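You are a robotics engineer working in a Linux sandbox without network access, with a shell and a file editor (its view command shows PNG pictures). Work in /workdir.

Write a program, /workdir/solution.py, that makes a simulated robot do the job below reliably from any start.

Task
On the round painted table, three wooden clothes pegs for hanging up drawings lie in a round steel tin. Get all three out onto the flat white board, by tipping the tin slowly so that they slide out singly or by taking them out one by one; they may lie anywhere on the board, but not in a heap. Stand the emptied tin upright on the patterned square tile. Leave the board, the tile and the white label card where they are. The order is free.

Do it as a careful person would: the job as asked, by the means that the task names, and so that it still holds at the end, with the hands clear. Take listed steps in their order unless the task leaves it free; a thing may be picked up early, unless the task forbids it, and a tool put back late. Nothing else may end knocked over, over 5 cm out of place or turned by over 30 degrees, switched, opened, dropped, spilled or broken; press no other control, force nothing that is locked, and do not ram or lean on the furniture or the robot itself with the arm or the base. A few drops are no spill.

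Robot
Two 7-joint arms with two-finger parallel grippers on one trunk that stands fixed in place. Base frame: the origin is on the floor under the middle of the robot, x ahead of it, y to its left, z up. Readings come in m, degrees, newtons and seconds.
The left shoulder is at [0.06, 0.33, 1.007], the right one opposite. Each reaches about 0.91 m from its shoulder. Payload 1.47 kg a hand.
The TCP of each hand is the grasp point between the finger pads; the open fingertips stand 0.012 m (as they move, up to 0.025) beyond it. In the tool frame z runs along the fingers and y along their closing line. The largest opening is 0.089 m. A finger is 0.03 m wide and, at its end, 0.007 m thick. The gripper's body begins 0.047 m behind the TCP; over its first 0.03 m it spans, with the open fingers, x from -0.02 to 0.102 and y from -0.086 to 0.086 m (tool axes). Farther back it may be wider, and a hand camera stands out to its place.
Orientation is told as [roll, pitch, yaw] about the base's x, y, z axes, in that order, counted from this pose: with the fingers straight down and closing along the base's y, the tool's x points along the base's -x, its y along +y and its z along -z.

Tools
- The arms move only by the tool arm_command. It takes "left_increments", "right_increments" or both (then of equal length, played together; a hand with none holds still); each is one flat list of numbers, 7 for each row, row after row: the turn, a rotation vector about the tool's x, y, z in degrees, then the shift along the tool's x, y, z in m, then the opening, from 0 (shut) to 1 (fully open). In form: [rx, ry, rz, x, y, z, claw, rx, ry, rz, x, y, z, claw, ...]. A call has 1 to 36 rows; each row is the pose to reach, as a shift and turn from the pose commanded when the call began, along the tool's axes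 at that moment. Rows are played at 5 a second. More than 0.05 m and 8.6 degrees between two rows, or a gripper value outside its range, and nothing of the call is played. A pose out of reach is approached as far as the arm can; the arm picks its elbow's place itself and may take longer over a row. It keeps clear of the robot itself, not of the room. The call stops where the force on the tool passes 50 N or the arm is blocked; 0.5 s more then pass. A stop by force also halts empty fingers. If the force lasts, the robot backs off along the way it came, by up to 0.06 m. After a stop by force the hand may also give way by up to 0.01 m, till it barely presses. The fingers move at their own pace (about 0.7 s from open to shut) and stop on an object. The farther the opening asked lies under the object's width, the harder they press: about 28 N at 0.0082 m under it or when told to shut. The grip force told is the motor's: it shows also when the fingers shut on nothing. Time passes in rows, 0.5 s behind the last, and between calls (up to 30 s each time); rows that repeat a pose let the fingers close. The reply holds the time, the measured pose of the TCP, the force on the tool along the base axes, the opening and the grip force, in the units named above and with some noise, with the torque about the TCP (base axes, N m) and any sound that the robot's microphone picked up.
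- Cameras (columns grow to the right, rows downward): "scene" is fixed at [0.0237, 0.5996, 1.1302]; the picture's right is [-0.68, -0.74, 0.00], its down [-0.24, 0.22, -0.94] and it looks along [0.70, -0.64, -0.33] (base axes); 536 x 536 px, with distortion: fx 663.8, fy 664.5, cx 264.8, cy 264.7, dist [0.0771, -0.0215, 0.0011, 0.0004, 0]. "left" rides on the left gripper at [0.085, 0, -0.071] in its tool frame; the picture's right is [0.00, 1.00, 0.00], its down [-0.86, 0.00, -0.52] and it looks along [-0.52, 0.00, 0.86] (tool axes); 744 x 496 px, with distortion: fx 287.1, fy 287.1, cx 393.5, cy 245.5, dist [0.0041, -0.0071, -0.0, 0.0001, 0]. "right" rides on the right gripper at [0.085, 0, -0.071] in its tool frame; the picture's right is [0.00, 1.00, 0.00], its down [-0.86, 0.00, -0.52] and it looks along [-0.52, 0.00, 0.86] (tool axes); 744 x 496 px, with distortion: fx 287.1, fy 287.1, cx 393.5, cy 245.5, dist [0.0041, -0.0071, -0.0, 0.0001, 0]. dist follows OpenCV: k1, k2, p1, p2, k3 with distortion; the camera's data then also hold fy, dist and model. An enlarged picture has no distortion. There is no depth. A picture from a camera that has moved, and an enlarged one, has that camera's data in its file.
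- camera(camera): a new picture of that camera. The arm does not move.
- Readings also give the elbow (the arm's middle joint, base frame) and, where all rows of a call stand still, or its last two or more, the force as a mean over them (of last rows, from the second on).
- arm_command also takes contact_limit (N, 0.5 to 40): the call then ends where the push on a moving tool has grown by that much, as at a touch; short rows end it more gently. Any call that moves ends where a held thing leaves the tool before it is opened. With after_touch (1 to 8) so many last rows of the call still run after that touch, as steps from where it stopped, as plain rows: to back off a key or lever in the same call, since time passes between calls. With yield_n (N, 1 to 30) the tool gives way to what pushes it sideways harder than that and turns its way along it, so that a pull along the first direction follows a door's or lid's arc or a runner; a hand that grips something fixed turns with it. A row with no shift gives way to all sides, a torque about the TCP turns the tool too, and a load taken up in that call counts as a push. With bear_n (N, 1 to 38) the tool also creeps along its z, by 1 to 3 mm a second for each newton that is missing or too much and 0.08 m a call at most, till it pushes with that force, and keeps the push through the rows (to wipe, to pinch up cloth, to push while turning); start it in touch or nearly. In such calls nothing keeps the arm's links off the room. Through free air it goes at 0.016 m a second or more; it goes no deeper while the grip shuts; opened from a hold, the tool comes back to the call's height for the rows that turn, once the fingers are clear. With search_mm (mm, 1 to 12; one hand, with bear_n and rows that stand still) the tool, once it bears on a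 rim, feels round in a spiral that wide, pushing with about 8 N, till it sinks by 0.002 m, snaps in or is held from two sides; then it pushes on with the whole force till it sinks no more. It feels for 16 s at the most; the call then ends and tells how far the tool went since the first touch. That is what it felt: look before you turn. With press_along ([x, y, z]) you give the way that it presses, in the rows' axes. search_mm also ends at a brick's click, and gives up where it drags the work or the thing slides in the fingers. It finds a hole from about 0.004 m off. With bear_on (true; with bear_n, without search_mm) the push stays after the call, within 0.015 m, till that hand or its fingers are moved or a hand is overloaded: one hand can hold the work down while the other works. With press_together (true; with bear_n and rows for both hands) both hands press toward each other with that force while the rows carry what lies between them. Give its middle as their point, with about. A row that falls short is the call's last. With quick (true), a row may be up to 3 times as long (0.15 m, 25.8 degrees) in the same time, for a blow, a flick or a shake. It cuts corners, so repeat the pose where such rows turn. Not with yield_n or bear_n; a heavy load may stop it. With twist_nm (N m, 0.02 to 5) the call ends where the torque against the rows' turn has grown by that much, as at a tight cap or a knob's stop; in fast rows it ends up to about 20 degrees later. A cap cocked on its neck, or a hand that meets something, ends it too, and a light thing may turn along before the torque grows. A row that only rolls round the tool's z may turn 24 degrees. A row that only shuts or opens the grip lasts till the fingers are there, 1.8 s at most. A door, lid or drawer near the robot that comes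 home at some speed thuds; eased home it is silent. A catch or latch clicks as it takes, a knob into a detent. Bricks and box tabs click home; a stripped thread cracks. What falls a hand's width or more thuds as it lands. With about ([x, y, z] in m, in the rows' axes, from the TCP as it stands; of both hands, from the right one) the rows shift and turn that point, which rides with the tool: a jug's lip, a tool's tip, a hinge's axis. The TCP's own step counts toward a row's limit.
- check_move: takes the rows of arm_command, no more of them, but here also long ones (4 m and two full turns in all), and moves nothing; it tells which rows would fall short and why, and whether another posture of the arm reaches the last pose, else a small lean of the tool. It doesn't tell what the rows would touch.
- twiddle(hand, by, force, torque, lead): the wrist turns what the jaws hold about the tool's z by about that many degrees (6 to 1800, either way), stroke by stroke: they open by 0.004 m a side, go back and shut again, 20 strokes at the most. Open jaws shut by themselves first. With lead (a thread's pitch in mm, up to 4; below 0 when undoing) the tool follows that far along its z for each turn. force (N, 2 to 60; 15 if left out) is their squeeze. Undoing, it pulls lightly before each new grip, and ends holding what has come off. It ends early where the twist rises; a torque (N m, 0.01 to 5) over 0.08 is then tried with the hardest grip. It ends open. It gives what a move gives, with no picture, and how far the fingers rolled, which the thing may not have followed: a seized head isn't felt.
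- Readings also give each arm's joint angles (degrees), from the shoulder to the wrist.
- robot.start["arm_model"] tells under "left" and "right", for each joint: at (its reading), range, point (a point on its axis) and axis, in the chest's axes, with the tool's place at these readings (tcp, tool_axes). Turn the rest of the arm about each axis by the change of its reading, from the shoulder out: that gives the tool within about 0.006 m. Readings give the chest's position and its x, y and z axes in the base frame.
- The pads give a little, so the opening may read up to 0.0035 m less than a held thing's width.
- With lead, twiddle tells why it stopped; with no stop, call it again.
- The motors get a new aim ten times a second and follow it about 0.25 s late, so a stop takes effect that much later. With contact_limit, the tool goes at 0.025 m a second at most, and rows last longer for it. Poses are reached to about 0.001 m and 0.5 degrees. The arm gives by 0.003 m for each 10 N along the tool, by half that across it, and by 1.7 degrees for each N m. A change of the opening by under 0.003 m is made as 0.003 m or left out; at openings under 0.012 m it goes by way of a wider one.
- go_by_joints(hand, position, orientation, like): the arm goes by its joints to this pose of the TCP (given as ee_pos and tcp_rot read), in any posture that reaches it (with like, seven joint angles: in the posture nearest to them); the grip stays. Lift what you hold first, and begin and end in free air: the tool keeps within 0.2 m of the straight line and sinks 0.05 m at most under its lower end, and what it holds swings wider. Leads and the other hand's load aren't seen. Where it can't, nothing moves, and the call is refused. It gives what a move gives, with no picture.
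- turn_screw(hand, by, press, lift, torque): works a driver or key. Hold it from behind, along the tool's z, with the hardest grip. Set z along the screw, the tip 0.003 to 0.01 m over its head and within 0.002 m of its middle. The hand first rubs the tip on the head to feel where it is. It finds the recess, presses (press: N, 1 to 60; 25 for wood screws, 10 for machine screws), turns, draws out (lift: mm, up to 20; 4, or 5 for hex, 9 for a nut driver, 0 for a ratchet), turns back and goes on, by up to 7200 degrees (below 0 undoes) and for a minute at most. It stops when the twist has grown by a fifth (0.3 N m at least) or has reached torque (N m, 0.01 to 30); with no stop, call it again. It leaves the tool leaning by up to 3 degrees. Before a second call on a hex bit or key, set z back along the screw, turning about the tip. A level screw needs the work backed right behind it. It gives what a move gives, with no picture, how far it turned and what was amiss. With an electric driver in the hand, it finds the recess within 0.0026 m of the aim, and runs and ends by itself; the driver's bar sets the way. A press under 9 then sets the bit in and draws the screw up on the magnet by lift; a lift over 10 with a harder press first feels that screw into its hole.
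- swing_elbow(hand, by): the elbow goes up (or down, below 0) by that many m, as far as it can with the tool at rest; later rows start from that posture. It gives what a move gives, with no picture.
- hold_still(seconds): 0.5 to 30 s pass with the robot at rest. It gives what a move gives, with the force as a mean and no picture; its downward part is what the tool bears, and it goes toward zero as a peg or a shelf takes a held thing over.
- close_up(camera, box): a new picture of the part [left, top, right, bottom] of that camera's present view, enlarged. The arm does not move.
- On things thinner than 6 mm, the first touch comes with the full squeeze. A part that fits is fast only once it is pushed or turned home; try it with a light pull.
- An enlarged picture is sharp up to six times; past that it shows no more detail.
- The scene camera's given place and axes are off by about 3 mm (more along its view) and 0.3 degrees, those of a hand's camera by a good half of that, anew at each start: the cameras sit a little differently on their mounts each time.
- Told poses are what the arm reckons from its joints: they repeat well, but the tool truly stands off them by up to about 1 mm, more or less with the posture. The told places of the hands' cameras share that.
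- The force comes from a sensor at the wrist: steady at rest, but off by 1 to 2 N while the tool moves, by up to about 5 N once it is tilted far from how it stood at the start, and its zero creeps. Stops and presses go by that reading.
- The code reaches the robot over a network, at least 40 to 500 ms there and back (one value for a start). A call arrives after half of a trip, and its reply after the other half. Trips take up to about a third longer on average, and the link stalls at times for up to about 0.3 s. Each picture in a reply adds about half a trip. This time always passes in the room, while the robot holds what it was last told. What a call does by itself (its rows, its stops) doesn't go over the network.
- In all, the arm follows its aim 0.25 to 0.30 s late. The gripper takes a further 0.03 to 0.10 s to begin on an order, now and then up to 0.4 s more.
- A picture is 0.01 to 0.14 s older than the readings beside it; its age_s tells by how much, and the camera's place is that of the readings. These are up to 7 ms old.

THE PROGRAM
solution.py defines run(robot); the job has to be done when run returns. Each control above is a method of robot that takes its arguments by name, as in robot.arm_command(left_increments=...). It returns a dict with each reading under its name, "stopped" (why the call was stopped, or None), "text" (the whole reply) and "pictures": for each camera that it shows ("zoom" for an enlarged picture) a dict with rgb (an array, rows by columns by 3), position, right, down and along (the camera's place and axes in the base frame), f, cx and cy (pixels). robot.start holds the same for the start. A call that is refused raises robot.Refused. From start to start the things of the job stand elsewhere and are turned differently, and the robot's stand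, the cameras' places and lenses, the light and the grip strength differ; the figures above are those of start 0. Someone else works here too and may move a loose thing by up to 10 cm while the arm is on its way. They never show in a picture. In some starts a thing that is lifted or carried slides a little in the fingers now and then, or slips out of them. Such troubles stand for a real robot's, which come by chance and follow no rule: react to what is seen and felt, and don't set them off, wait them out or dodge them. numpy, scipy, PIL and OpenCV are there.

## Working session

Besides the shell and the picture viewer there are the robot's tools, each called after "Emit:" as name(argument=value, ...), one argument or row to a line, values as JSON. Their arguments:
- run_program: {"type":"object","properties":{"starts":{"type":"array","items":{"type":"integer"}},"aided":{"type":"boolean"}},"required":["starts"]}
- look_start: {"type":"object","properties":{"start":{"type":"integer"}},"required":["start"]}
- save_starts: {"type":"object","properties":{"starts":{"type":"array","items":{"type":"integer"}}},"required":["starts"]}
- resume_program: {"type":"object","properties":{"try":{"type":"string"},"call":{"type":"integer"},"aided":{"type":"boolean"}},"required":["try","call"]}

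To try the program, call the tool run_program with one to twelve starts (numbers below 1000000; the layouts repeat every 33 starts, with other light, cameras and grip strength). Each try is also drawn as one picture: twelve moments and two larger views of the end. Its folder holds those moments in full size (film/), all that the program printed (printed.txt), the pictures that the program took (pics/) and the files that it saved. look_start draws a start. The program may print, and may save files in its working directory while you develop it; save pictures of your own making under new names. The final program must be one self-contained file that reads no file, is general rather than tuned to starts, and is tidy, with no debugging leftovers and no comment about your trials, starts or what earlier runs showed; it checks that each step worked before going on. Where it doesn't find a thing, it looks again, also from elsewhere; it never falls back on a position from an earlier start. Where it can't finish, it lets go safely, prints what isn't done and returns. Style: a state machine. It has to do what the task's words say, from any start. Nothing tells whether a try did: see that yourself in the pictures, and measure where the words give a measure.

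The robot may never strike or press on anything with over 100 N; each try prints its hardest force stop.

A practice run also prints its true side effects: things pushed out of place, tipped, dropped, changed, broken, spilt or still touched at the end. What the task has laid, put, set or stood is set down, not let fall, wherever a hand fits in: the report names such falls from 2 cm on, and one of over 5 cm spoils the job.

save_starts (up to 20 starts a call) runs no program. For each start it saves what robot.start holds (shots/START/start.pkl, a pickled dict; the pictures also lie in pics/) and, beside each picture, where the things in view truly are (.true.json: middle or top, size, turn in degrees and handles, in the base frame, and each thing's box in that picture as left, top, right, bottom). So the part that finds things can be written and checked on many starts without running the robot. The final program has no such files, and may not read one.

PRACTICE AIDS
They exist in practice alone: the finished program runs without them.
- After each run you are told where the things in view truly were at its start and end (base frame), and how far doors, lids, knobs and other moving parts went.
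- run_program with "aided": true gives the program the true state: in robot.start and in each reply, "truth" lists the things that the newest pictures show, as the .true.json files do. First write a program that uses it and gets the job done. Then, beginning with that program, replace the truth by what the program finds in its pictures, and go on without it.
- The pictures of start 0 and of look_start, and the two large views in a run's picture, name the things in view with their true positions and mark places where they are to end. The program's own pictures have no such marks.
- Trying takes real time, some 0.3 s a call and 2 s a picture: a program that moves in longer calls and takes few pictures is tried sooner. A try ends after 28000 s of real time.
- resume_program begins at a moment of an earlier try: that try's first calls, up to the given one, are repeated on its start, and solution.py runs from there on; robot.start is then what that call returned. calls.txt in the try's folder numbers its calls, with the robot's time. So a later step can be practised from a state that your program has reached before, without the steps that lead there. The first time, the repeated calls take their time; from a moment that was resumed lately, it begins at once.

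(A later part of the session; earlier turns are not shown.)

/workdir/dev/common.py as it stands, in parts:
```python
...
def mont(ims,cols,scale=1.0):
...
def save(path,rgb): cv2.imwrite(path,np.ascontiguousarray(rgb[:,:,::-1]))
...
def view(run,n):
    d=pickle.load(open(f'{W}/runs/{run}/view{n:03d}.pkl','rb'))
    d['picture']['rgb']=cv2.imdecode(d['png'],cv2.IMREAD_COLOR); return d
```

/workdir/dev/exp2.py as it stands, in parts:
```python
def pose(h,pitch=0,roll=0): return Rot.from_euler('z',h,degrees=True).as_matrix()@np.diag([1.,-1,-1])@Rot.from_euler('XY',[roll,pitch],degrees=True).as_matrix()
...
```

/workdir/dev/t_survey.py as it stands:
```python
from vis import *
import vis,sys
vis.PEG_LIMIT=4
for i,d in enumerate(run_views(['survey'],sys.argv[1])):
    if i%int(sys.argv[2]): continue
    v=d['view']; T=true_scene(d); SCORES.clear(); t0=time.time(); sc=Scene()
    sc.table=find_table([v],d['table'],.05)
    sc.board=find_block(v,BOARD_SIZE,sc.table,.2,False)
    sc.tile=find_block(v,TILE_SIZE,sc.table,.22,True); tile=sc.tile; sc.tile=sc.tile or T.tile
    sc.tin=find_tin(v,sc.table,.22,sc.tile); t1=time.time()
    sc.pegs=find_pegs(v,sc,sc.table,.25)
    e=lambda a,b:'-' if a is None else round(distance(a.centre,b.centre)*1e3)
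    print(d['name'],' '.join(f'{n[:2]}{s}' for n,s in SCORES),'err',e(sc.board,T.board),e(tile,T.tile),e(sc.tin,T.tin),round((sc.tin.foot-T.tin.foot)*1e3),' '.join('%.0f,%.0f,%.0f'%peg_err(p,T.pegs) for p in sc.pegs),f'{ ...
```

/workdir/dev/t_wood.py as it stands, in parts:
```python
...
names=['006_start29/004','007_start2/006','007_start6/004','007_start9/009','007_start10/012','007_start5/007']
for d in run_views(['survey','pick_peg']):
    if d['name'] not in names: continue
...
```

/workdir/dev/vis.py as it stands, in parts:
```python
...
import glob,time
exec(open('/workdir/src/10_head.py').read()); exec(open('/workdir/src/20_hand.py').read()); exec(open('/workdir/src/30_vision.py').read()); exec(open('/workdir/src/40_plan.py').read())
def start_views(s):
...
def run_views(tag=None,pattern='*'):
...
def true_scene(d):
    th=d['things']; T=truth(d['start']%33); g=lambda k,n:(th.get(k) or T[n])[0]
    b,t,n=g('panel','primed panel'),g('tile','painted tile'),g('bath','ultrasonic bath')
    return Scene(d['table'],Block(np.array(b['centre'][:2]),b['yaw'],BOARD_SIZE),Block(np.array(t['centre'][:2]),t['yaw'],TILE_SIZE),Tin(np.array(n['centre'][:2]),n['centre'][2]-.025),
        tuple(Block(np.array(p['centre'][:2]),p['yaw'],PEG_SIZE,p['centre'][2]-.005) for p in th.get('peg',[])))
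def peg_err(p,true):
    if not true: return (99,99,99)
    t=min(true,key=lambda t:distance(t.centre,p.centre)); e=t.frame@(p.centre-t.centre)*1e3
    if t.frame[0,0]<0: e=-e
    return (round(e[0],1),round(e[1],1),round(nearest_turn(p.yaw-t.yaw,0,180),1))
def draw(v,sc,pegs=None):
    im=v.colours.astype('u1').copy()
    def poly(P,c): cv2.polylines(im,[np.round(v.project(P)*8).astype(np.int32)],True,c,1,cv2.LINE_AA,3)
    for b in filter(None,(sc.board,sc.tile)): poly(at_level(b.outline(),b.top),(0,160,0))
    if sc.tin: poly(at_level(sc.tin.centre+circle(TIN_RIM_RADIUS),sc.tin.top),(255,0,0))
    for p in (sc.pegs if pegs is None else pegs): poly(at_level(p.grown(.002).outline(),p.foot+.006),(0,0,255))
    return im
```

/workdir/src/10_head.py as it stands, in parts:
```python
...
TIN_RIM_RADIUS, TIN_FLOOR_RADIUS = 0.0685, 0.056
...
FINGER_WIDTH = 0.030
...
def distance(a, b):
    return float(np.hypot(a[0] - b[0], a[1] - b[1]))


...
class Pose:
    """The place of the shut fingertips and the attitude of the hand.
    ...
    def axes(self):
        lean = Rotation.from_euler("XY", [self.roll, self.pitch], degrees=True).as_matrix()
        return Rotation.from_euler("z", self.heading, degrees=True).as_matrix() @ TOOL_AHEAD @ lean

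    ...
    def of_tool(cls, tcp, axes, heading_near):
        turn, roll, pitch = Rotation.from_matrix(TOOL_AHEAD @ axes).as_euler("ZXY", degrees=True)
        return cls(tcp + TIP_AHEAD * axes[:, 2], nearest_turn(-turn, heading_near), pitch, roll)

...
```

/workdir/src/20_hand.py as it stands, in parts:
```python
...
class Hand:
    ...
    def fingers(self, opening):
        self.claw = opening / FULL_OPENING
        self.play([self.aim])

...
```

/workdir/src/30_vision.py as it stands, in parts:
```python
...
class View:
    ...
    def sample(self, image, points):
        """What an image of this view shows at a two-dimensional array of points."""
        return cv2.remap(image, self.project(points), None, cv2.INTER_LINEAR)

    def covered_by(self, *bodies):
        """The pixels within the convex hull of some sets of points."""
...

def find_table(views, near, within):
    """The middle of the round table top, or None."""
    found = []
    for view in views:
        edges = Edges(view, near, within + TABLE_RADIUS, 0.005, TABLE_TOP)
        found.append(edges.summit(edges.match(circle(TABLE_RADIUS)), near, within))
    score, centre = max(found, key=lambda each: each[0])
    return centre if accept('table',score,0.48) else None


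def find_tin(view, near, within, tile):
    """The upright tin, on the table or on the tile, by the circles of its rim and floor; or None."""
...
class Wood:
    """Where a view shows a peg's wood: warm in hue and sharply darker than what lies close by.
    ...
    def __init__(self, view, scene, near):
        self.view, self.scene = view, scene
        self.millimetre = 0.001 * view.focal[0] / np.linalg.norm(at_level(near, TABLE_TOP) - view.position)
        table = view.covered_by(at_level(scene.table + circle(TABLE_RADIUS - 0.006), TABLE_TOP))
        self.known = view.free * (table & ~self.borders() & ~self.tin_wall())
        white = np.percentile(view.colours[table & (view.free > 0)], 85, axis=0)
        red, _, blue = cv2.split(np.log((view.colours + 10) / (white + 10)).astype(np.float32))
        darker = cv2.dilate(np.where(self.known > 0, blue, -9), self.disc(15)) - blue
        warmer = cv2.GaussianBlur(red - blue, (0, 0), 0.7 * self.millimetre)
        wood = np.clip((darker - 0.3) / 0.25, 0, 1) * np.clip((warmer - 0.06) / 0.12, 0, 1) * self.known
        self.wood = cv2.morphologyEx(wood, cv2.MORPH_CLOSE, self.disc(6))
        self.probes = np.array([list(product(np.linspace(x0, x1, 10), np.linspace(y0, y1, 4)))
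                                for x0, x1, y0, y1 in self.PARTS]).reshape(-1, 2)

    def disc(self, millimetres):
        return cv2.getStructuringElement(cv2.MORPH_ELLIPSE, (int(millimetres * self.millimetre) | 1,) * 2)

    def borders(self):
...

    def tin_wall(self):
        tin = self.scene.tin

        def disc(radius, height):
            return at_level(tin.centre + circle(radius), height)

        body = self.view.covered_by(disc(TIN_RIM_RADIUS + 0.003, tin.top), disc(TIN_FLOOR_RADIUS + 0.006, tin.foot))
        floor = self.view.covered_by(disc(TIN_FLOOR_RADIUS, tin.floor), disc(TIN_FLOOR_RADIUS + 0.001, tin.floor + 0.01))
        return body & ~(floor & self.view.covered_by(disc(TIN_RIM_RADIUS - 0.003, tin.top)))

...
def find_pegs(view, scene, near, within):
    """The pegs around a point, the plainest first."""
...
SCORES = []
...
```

View /workdir/pics/m.png

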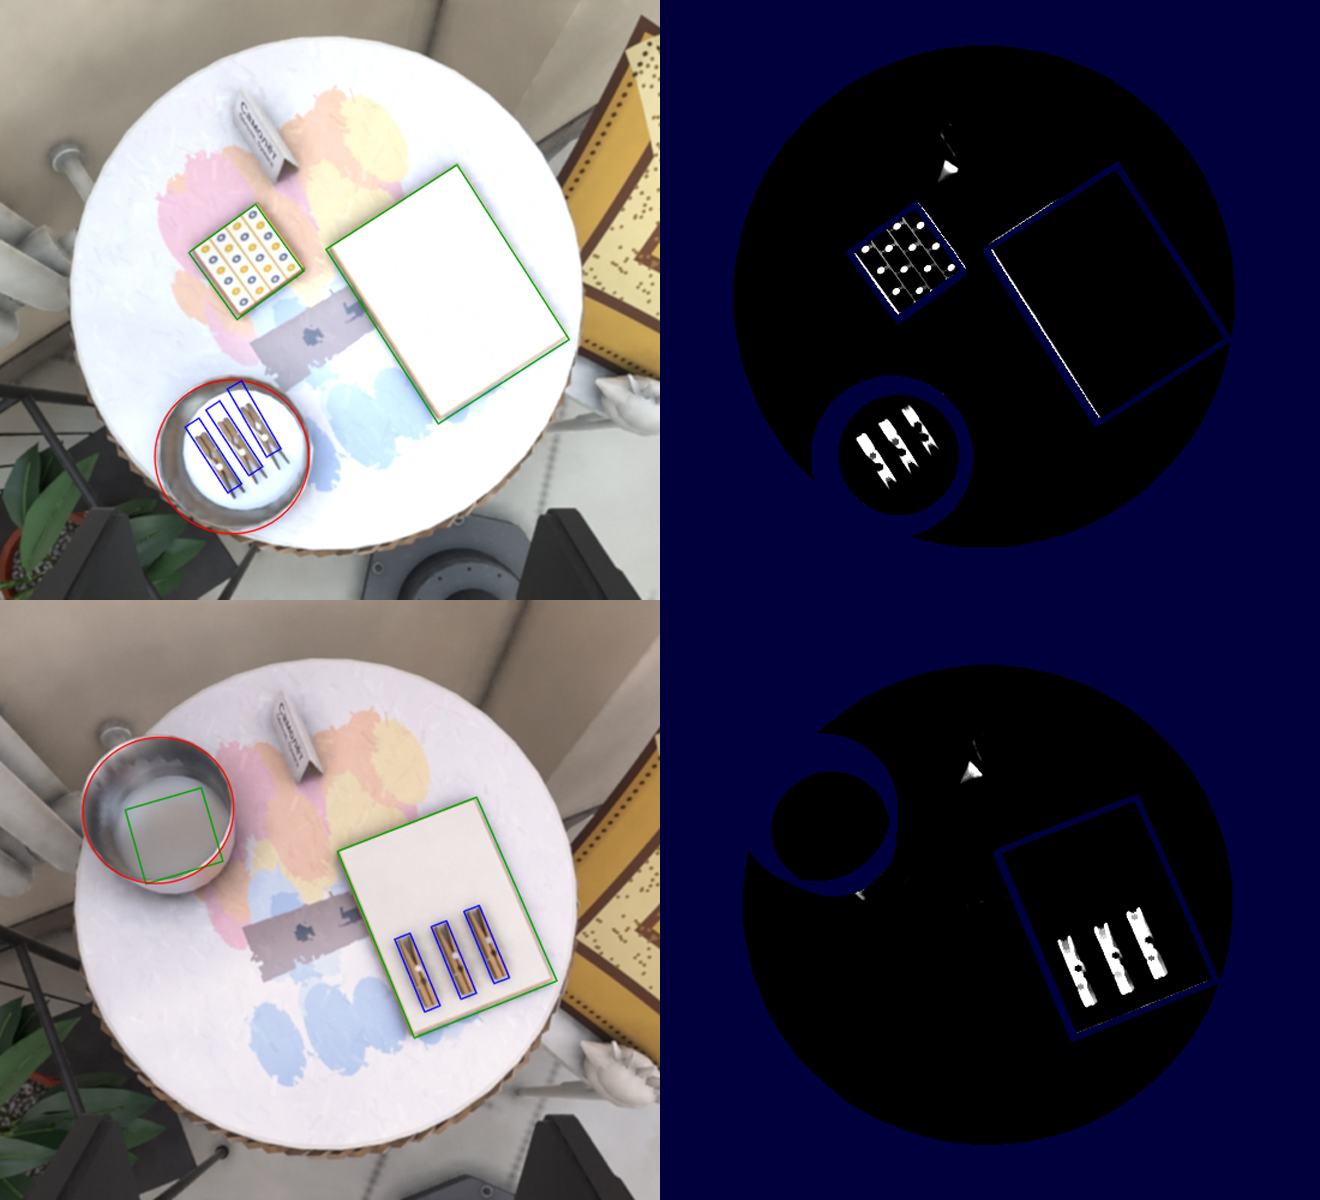

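```bash
cd /workdir; python - <<'E'
p='/workdir/src/30_vision.py'; s=open(p).read()
s=s.replace("self.known = view.free * (table & ~self.borders() & ~self.tin_wall())","tin, tin_floor = self.tin_parts()\n        self.known = view.free * (table & ~self.borders() & ~tin | tin_floor)")
s=s.replace("warmer = cv2.GaussianBlur(red - blue, (0, 0), 0.7 * self.millimetre)","warmer = cv2.GaussianBlur(red - blue, (0, 0), 0.7 * self.millimetre) + 0.14 * tin_floor.astype(np.float32)")
s=s.replace("    def tin_wall(self):\n","    def tin_parts(self):\n")
s=s.replace("return body & ~(floor & self.view.covered_by(disc(TIN_RIM_RADIUS - 0.003, tin.top)))","return body, floor & self.view.covered_by(disc(TIN_RIM_RADIUS - 0.003, tin.top))")
open(p,'w').write(s)
E
cd dev; cat > t_close.py <<'E'
from vis import *
import vis,sys
ims=[]
for i,d in enumerate(run_views(['pick_peg'],sys.argv[1])):
    v=d['view']; T=true_scene(d); SCORES.clear(); t0=time.time(); sc=replace(T)
    tip=Pose.of_tool(d['tcp'],d['axes'],0).tip
    sc.tin=find_tin(v,T.tin.centre,.04,sc.tile)
    te=None if sc.tin is None else np.round((sc.tin.centre-T.tin.centre)*1e3).astype(int).tolist()
    sc.tin=sc.tin or T.tin
    sc.pegs=find_pegs(v,sc,tip[:2],.07)
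    sc.pegs.sort(key=lambda p:distance(p.centre,tip))
    print(d['name'],' '.join(f'{n[:2]}{s}' for n,s in SCORES),'tin',te,'pegs',' '.join('%.0f,%.1f,%.0f'%peg_err(p,T.pegs) for p in sc.pegs),f'{time.time()-t0:.1f}s')
    if d['name'] in sys.argv[2:]:
        w=Wood(v,sc,tip[:2]); m=np.dstack([w.wood*255,w.wood*255*w.known,w.wood*255*w.known+(1-w.known)*60]).clip(0,255).astype('u1')
        ims+=[draw(v,sc)[40:380,170:620],m[40:380,170:620]]
if ims: save('/workdir/pics/m.png',mont(ims,4,.8))
E
python t_close.py '00[67]*' 007_start5/004 007_start2/004 007_start6/007 007_start10/010 006_start29/004 007_start4/004| paste - - | cut -c1-220; python t_survey.py '007_start[456]' 2
```

```text
006_start29/004 ti0.68 pe0.82 pe0.87 pe0.76 tin [1, -1] pegs 5,-0.0,0 2,-0.8,0 3,-1.7,1 1.2s	006_start29/007 ti0.66 pe0.86 pe0.73 pe0.43 tin [1, -1] pegs 2,-0.7,-0 4,-1.3,1 -41,13.7,48 0.8s
006_start29/010 ti0.66 pe0.77 pe0.6 pe0.23 tin [1, 0] pegs 4,0.0,1 -52,-0.9,63 0.4s	007_start0/004 ti0.58 pe0.82 pe0.74 pe0.79 tin [-3, 0] pegs 0,-0.2,-1 -1,-0.0,-1 1,-0.4,1 1.1s
007_start0/007 ti0.58 pe0.83 pe0.65 pe0.59 tin [-3, 0] pegs 2,-0.4,1 0,0.3,-0 -36,-45.9,-35 0.8s	007_start0/010 ti0.63 pe0.78 pe0.54 pe0.37 tin [-3, -1] pegs 0,0.3,0 -57,-1.6,63 -37,-62.8,-44 0.4s
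007_start0/012 ti0.63 pe0.65 pe0.56 pe0.36 tin [-2, -1] pegs -2,-0.1,-1 -33,26.0,75 -26,-35.0,-52 0.5s	007_start1/004 ti0.65 pe0.84 pe0.77 pe0.67 tin [0, 0] pegs 0,1.2,-1 -2,0.7,-0 -56,8.4,-70 1.1s
007_start1/007 ti0.65 pe0.84 pe0.78 pe0.47 tin [0, 1] pegs -2,0.6,-0 0,0.7,0 -51,-26.5,-59 0.8s	007_start1/010 ti0.67 pe0.75 pe0.52 pe0.13 tin [0, 1] pegs -0,0.3,1 -52,3.1,61 0.4s
007_start10/004 ti0.6 pe0.81 pe0.68 pe0.72 tin [3, -3] pegs 3,-1.5,-1 2,-2.8,-0 4,-4.8,4 1.1s	007_start10/007 ti0.59 pe0.82 pe0.77 pe0.44 tin [4, -3] pegs 1,-1.6,-0 2,-3.2,1 -44,-34.9,-54 0.8s
007_start10/010 ti0.61 pe0.68 pe0.47 pe0.18 tin [4, -2] pegs 4,-1.5,1 -54,-18.9,81 0.4s	007_start10/012 ti0.59 pe0.74 pe0.5 tin [2, -3] pegs -1,-1.6,-1 -27,-29.6,-47 0.3s
007_start11/004 ti0.64 pe0.76 pe0.82 pe0.74 tin [-2, -2] pegs -1,-1.0,-2 -3,-1.4,-1 0,-2.0,2 1.1s	007_start11/007 ti0.63 pe0.78 pe0.78 pe0.43 tin [-2, -1] pegs -3,-1.0,-1 -3,-0.8,-0 -34,-45.8,-37 0.8s
007_start11/010 ti0.67 pe0.7 pe0.46 pe0.26 tin [-2, -1] pegs -2,-1.0,1 -46,10.0,51 -56,-38.1,-72 0.4s	007_start2/004 ti0.66 pe0.84 pe0.76 pe0.78 tin [0, 0] pegs 2,0.4,-1 2,0.0,-1 3,-0.9,0 1.2s
007_start2/007 ti0.66 pe0.79 pe0.74 pe0.56 tin [0, 0] pegs 2,-0.2,-1 4,-0.4,0 -44,12.6,48 0.8s	007_start2/010 ti0.63 pe0.78 pe0.65 pe0.26 tin [-1, 0] pegs 3,0.3,-0 -55,-2.1,64 -34,-63.6,-39 0.4s
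007_start3/004 ti0.66 pe0.85 pe0.72 pe0.72 tin [-1, -1] pegs -0,-0.4,-1 -2,-0.9,-0 1,-1.9,2 1.2s	007_start3/007 ti0.65 pe0.82 pe0.83 pe0.36 tin [-1, -1] pegs -3,-0.6,-1 -3,-0.8,0 -49,-32.1,-54 0.7s
007_start3/010 ti0.68 pe0.73 pe0.46 pe0.28 tin [0, 0] pegs -0,-1.1,1 -47,6.5,57 -44,-54.9,-55 0.4s	007_start3/012 ti0.63 pe0.83 pe0.54 tin [0, -1] pegs -2,-0.1,-0 -52,-24.8,-54 0.3s
007_start4/004 ti0.6 pe0.85 pe0.73 pe0.73 tin [3, 2] pegs 3,2.5,-1 1,1.5,-0 -40,-9.4,-46 1.2s	007_start4/007 ti0.6 pe0.81 pe0.79 pe0.56 tin [4, 2] pegs 1,2.6,-0 2,1.3,1 -50,-19.4,-65 0.8s
007_start4/010 ti0.6 pe0.7 pe0.59 pe0.28 tin [4, 3] pegs 4,1.4,2 -44,7.5,55 -34,-56.9,-48 0.5s	007_start4/012 ti0.56 pe0.64 pe0.8 pe0.21 tin [4, 2] pegs 1,2.3,0 -34,-8.1,-46 0.4s
007_start5/004 ti0.63 pe0.81 pe0.79 pe0.73 tin [4, -3] pegs 7,-2.3,0 4,-3.2,-0 6,-4.2,2 1.2s	007_start5/007 ti0.6 pe0.82 pe0.71 pe0.46 tin [5, -2] pegs 4,-2.2,0 6,-3.0,1 -42,9.6,52 0.7s
007_start5/010 ti0.61 pe0.71 pe0.54 pe0.14 tin [4, 0] pegs 7,-1.5,0 -54,-16.7,77 0.4s	007_start6/004 ti0.63 pe0.84 pe0.66 pe0.63 tin [2, 1] pegs 0,0.9,-1 -0,0.3,-1 1,-0.4,1 1.1s
007_start6/007 ti0.63 pe0.84 pe0.71 pe0.52 tin [2, 2] pegs -0,0.6,-0 1,-0.2,0 -40,13.1,50 0.8s	007_start6/010 ti0.63 pe0.74 pe0.68 pe0.19 tin [1, 2] pegs 2,0.3,2 -46,6.8,54 0.4s
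007_start7/004 ti0.65 pe0.79 pe0.82 pe0.66 tin [-1, 1] pegs -1,1.6,-1 -1,1.6,0 2,0.6,4 1.2s	007_start7/007 ti0.65 pe0.81 pe0.75 pe0.57 tin [-1, 1] pegs -2,2.0,-0 1,1.5,1 -58,-14.5,-74 0.9s
007_start7/010 ti0.65 pe0.75 pe0.66 pe0.3 tin [-1, 1] pegs -0,1.4,2 -55,-1.8,64 -32,-63.7,-39 0.4s	007_start8/004 ti0.62 pe0.88 pe0.73 pe0.68 tin [1, 1] pegs 1,1.8,-2 -1,1.0,-0 -42,-6.0,-52 1.1s
007_start8/007 ti0.61 pe0.83 pe0.77 pe0.47 tin [2, 2] pegs -1,1.6,0 -1,0.9,-0 -48,-26.1,-57 0.7s	007_start8/010 ti0.64 pe0.74 pe0.52 pe0.25 tin [2, 3] pegs 2,1.2,1 -48,8.0,56 0.4s
007_start9/004 ti0.65 pe0.76 pe0.79 pe0.8 tin [0, 0] pegs -0,0.7,-2 -1,0.5,-1 2,-0.2,3 1.1s	007_start9/007 ti0.66 pe0.84 pe0.79 pe0.47 tin [0, 0] pegs -2,0.3,-0 -0,0.2,1 -32,-44.9,-35 0.8s
007_start9/010 ti0.67 pe0.77 pe0.61 pe0.39 tin [0, 0] pegs 0,0.3,1 -54,-1.1,63 -44,-59.9,-49 0.4s	
007_start4/003 ta0.76 bo0.7 ti0.71 ti0.64 pe0.76 pe0.72 pe0.68 pe0.27 err 3 2 4 0 -0,-0,0 -0,0,0 -2,0,0 224,-8,35 1.9+1.7s
007_start4/009 ta0.75 bo0.59 ti0.71 ti0.64 pe0.79 pe0.8 pe0.75 pe0.27 err 4 2 4 0 3,2,0 3,2,-0 0,-0,0 224,-34,35 1.9+1.7s
007_start4/014 ta0.76 bo0.56 ti0.71 ti0.64 pe0.81 pe0.81 pe0.81 pe0.26 err 4 2 4 0 3,2,1 2,2,1 3,1,-0 207,141,-21 1.9+1.8s
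007_start5/003 ta0.72 bo0.66 ti0.67 ti0.62 pe0.66 pe0.6 pe0.51 pe0.19 err 4 3 4 0 10,-5,-0 10,-5,0 9,-4,0 1.9+0.9s
007_start5/009 ta0.71 bo0.52 ti0.67 ti0.6 pe0.78 pe0.72 pe0.65 pe0.17 err 4 3 4 0 5,-3,-0 6,-3,-1 9,-4,0 1.9+1.0s
007_start5/016 ta0.75 bo0.54 ti0.41 ti0.67 pe0.79 pe0.76 pe0.74 pe0.18 err 4 - 3 0 5,-3,-0 5,-3,-0 4,-3,-0 1.9+0.7s
007_start6/006 ta0.78 bo0.62 ti0.67 ti0.66 pe0.8 pe0.66 pe0.55 pe0.21 err 2 2 2 0 1,3,0 1,0,-0 -2,0,-0 2.0+1.3s
007_start6/012 ta0.78 bo0.54 ti0.67 ti0.66 pe0.79 pe0.79 pe0.73 pe0.21 err 2 3 2 0 1,3,-0 2,3,0 2,2,-0 2.0+1.4s
```

View /workdir/pics/m.png

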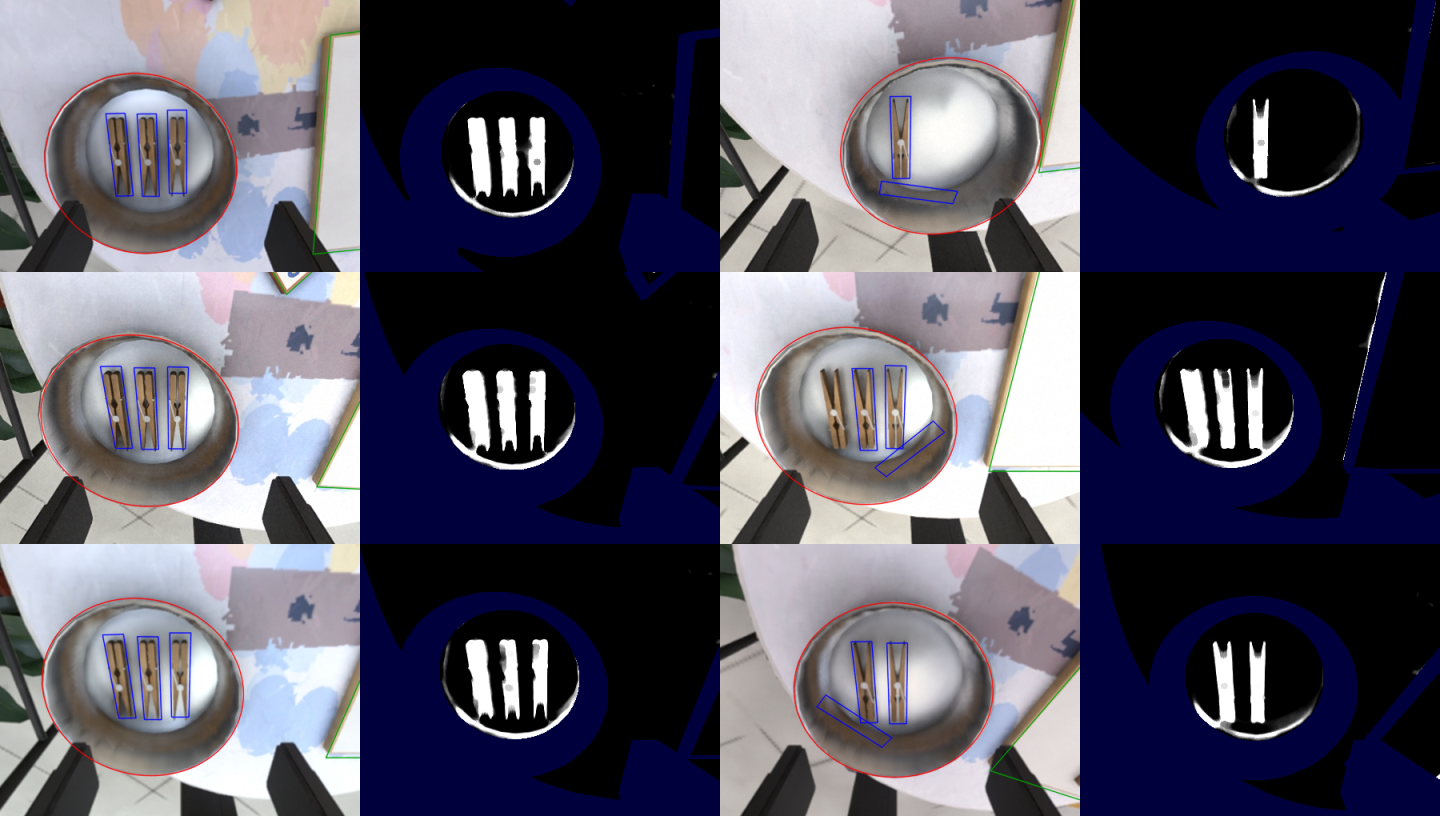

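```bash
cd /workdir; python - <<'E'
p='/workdir/src/30_vision.py'; s=open(p).read()
s=s.replace("floor = self.view.covered_by(disc(TIN_FLOOR_RADIUS, tin.floor), disc(TIN_FLOOR_RADIUS + 0.001, tin.floor + 0.01))","floor = self.view.covered_by(disc(TIN_FLOOR_RADIUS - 0.002, tin.floor))")
s=s.replace("+ 0.14 * tin_floor","+ 0.09 * tin_floor")
s=s.replace('''def find_table(views''','''def camera_offset(view, pose):
    """How far the camera sits to the right of its told place, by the mirror line of the open fingers."""
    step, most = 0.0002, 60
    back, across = np.meshgrid(np.arange(0.012, 0.05, 0.0005), step * np.arange(-400, 401), indexing="ij")
    face = pose.tip + np.dstack([np.full_like(back, FINGER_WIDTH / 2), across, -back]) @ pose.axes.T
    shade = np.minimum(view.sample(view.colours.max(axis=2), face), 100)
    slope = ndimage.gaussian_filter(shade, 2, order=(0, 1)) * (np.abs(across) > 0.03)
    shifts = np.arange(-most, most + 1)
    likeness = [-(slope * np.roll(slope[:, ::-1], shift, axis=1)).sum() for shift in shifts]
    return -shifts[np.argmax(likeness)] * step / 2


def find_table(views''')
open(p,'w').write(s)
E
cd dev; cat > t_cal.py <<'E'
from vis import *
import sys
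R={}
for d in run_views(['run','pick_peg','pick_tin'],sys.argv[1]):
    if d['side']!='left': continue
    v=d['view']; pose=Pose.of_tool(d['tcp'],d['axes'],0); r=R.setdefault(d['name'][:-4],([],[],[]))
    r[0].append(round(camera_offset(v,pose)*1e3,1))
    if d['tag']=='pick_peg':
        sc=true_scene(d); sc.tin=find_tin(v,sc.tin.centre,.04,sc.tile); T=sc.pegs; SCORES.clear()
        pegs=find_pegs(v,sc,pose.tip[:2],.07); p=min(pegs,key=lambda p:distance(p.centre,pose.tip))
        t=min(T,key=lambda t:distance(t.centre,p.centre))
        r[1].append(round((p.centre-t.centre)@v.axes[0,:2]*1e3,1)); r[2].append([s for _,s in SCORES])
for k,r in R.items(): print(k,'offset',*r[0],'| peg error to the right',*r[1],'|',r[2][:3])
E
python t_cal.py '00[67]*'
```

```text
006_start29 offset 0.4 0.0 -0.3 -0.1 -0.5 | peg error to the right 0.1 0.7 0.1 | [[0.87, 0.87, 0.78], [0.89, 0.74], [0.79]]
007_start0 offset -1.4 -0.1 -0.1 -0.2 -0.4 -1.5 | peg error to the right 0.3 0.3 -0.4 0.1 | [[0.77, 0.83, 0.81], [0.85, 0.71], [0.79]]
007_start1 offset 1.0 -0.4 0.1 -0.4 -2.3 | peg error to the right -0.8 -0.6 -0.6 | [[0.84, 0.84, 0.84], [0.84, 0.84], [0.81]]
007_start10 offset -0.9 -2.1 -5.7 -1.7 -2.2 -0.8 | peg error to the right 1.9 1.5 1.3 1.7 | [[0.85, 0.81, 0.83], [0.84, 0.83], [0.8]]
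007_start11 offset -2.3 -1.1 -0.6 -0.7 -4.4 -2.3 | peg error to the right 1.4 1.0 0.6 | [[0.83, 0.83, 0.83], [0.86, 0.83], [0.83]]
007_start2 offset 0.6 1.0 0.8 0.8 1.6 | peg error to the right -0.4 0.3 -0.3 | [[0.85, 0.81, 0.79], [0.83, 0.76], [0.8]]
007_start3 offset 0.8 -0.7 -0.6 -0.7 -1.0 0.6 | peg error to the right 0.7 0.6 0.9 0.1 | [[0.82, 0.83, 0.85], [0.86, 0.82], [0.83]]
007_start4 offset 2.1 1.7 1.6 1.5 1.8 1.6 | peg error to the right -2.3 -2.6 -1.8 -2.2 | [[0.82, 0.8, 0.84], [0.85, 0.82], [0.81]]
007_start5 offset -1.3 -1.9 -1.3 -1.4 -1.1 | peg error to the right 2.4 2.2 1.5 | [[0.81, 0.84, 0.74], [0.86, 0.71], [0.72]]
007_start6 offset -1.5 0.3 0.1 0.3 -0.8 | peg error to the right -0.5 -0.6 -0.7 | [[0.84, 0.82, 0.81], [0.87, 0.85], [0.84]]
007_start7 offset -0.2 0.9 3.4 1.5 0.9 | peg error to the right -1.3 -2.0 -1.7 | [[0.85, 0.82, 0.74], [0.81, 0.83], [0.83]]
007_start8 offset 0.4 1.2 1.1 1.2 -2.4 1.2 | peg error to the right -1.4 -1.6 -1.4 | [[0.85, 0.83, 0.88], [0.86, 0.84], [0.82]]
007_start9 offset 0.0 0.6 0.6 0.8 1.0 | peg error to the right -0.4 -0.2 -0.6 | [[0.81, 0.8, 0.85], [0.86, 0.84], [0.83]]
```

```bash
cd /workdir/dev; cat > t_cal2.py <<'E'
from vis import *
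ims=[]
for name in ['007_start0/001','007_start0/004','007_start10/004','007_start10/007','007_start6/001','007_start7/007']:
    d=next(d for d in run_views(None,name[:-4]) if d['name']==name); v=d['view']; pose=Pose.of_tool(d['tcp'],d['axes'],0)
    back,across=np.meshgrid(np.arange(0.005,0.075,0.0003),0.00025*np.arange(-360,361),indexing='ij')
    face=pose.tip+np.dstack([np.full_like(back,.015),across,-back])@pose.axes.T
    im=v.sample(v.colours,face); ims.append((255*(im/255)**.55).astype('u1'))
save('/workdir/pics/m.png',mont(ims,2))
E
python t_cal2.py
```

```text
(no output)
```

View /workdir/pics/m.png

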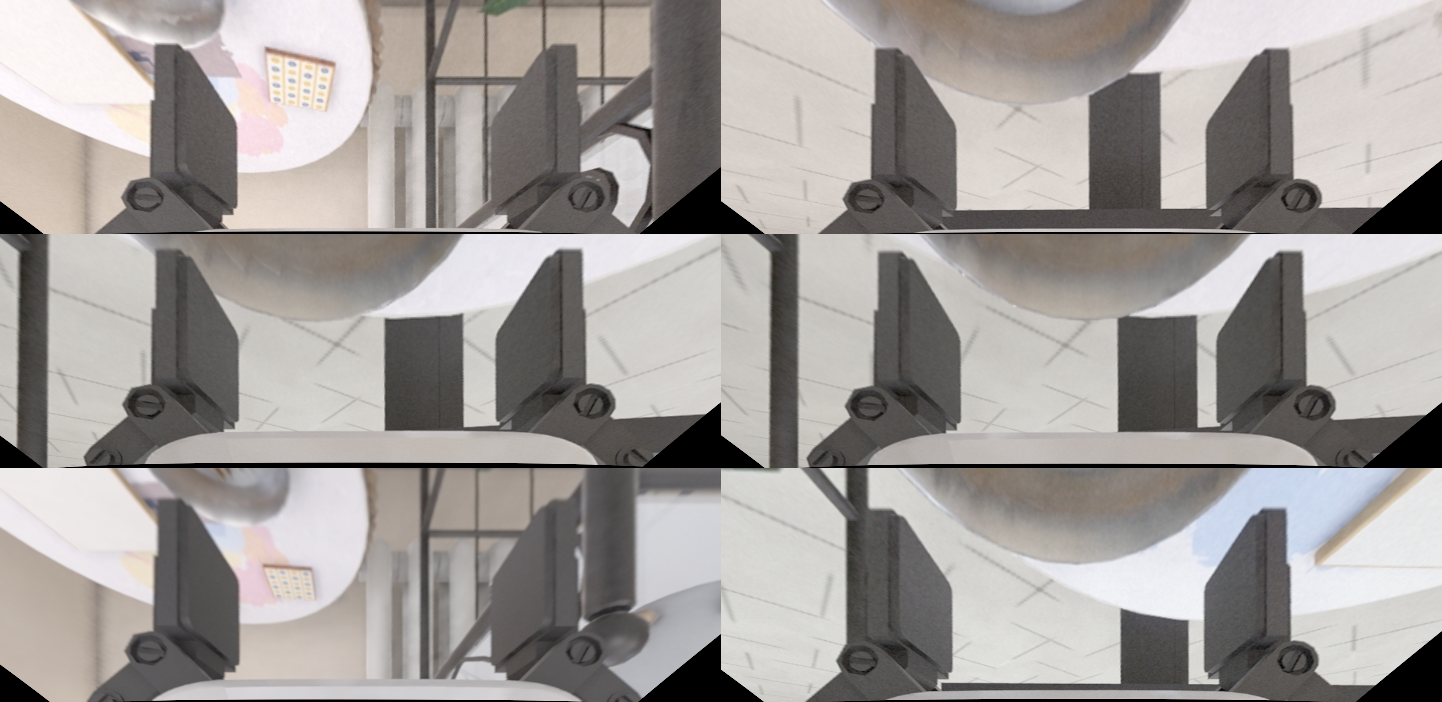

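```bash
cd /workdir; sed -i 's/(np.abs(across) > 0.03)/(np.abs(np.abs(across) - 0.043) < 0.02)/; s/np.minimum(view.sample(view.colours.max(axis=2), face), 100)/np.minimum(view.sample(view.colours.max(axis=2), face), 90)/' src/30_vision.py; cd dev; python t_cal.py '00[67]*' | cut -d'[' -f1
```

```text
006_start29 offset 0.4 0.0 -0.3 -0.1 -0.5 | peg error to the right 0.1 0.7 0.1 | 
007_start0 offset -1.4 -0.1 -0.2 -0.2 -0.4 -1.5 | peg error to the right 0.3 0.3 -0.4 0.1 | 
007_start1 offset 1.0 -0.4 0.1 -0.4 -2.3 | peg error to the right -0.8 -0.6 -0.6 | 
007_start10 offset -0.9 -2.0 -2.1 -1.7 -2.2 -0.8 | peg error to the right 1.9 1.5 1.3 1.7 | 
007_start11 offset -2.3 -1.1 -0.6 -0.7 -4.4 -2.2 | peg error to the right 1.4 1.0 0.6 | 
007_start2 offset 0.6 1.0 0.8 0.8 1.6 | peg error to the right -0.4 0.3 -0.3 | 
007_start3 offset 0.8 -0.8 -0.6 -0.7 -1.0 0.5 | peg error to the right 0.7 0.6 0.9 0.1 | 
007_start4 offset 2.2 1.7 1.6 1.5 1.8 1.6 | peg error to the right -2.3 -2.6 -1.8 -2.2 | 
007_start5 offset -1.4 -1.9 -1.3 -1.4 -1.3 | peg error to the right 2.4 2.2 1.5 | 
007_start6 offset -1.5 0.3 0.1 0.3 -0.8 | peg error to the right -0.5 -0.6 -0.7 | 
007_start7 offset -0.2 1.0 3.4 1.5 0.9 | peg error to the right -1.3 -2.0 -1.7 | 
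007_start8 offset 0.4 1.2 1.1 1.2 -2.4 1.2 | peg error to the right -1.4 -1.6 -1.4 | 
007_start9 offset 0.0 0.6 0.6 0.8 1.0 | peg error to the right -0.4 -0.2 -0.6 | 
```

```bash
cd /workdir/dev; python - <<'E'
from vis import *
for run in ('007_start0','007_start11'):
  for d in run_views(['run','pick_peg','pick_tin'],run):
    if d['side']!='left': continue
    v=d['view']; pose=Pose.of_tool(d['tcp'],d['axes'],0)
    print(d['name'],d['tag'],round(pose.heading),np.round((v.position-d['tcp'])@d['axes']*1e3,1),np.round(v.axes[0]@d['axes'],4),round(camera_offset(v,pose)*1e3,1),d['opening'])
E
```

```text
007_start0/001 run -180 [ 85.6   0.3 -70.9] [-9.0e-04  1.0e+00 -1.5e-03] -1.4 0.0888
007_start0/004 pick_peg -1 [ 84.3  -0.6 -70.7] [-1.2e-03  1.0e+00  6.0e-04] -0.1 0.0888
007_start0/007 pick_peg -1 [ 84.5  -0.5 -70.8] [-2.e-03  1.e+00  6.e-04] -0.2 0.0888
007_start0/010 pick_peg -1 [ 84.6  -0.6 -70.7] [-1.e-03  1.e+00  2.e-04] -0.2 0.0888
007_start0/012 pick_peg 5 [ 84.5  -0.4 -71.1] [-7.e-04  1.e+00  1.e-03] -0.4 0.0888
007_start0/015 pick_tin -111 [ 85.    0.6 -70.8] [-1.5000e-03  1.0001e+00 -9.0000e-04] -1.5 0.0888
007_start11/001 run -180 [ 85.5   0.7 -70.6] [-0.e+00  1.e+00 -2.e-04] -2.3 0.0888
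007_start11/004 pick_peg 0 [ 84.6  -0.5 -70.7] [6.e-04 1.e+00 6.e-04] -1.1 0.0888
007_start11/007 pick_peg 0 [ 84.6  -0.8 -70.8] [-0.001   1.      0.0011] -0.6 0.0888
007_start11/010 pick_peg 0 [ 84.1  -0.8 -70.6] [1.e-04 1.e+00 9.e-04] -0.7 0.0888
007_start11/013 pick_tin -116 [ 84.6   0.7 -70.8] [ 3.e-04  1.e+00 -7.e-04] -4.4 0.0888
007_start11/016 pick_tin -114 [ 84.7   0.6 -70.9] [ 2.e-04  1.e+00 -4.e-04] -2.2 0.0888
```

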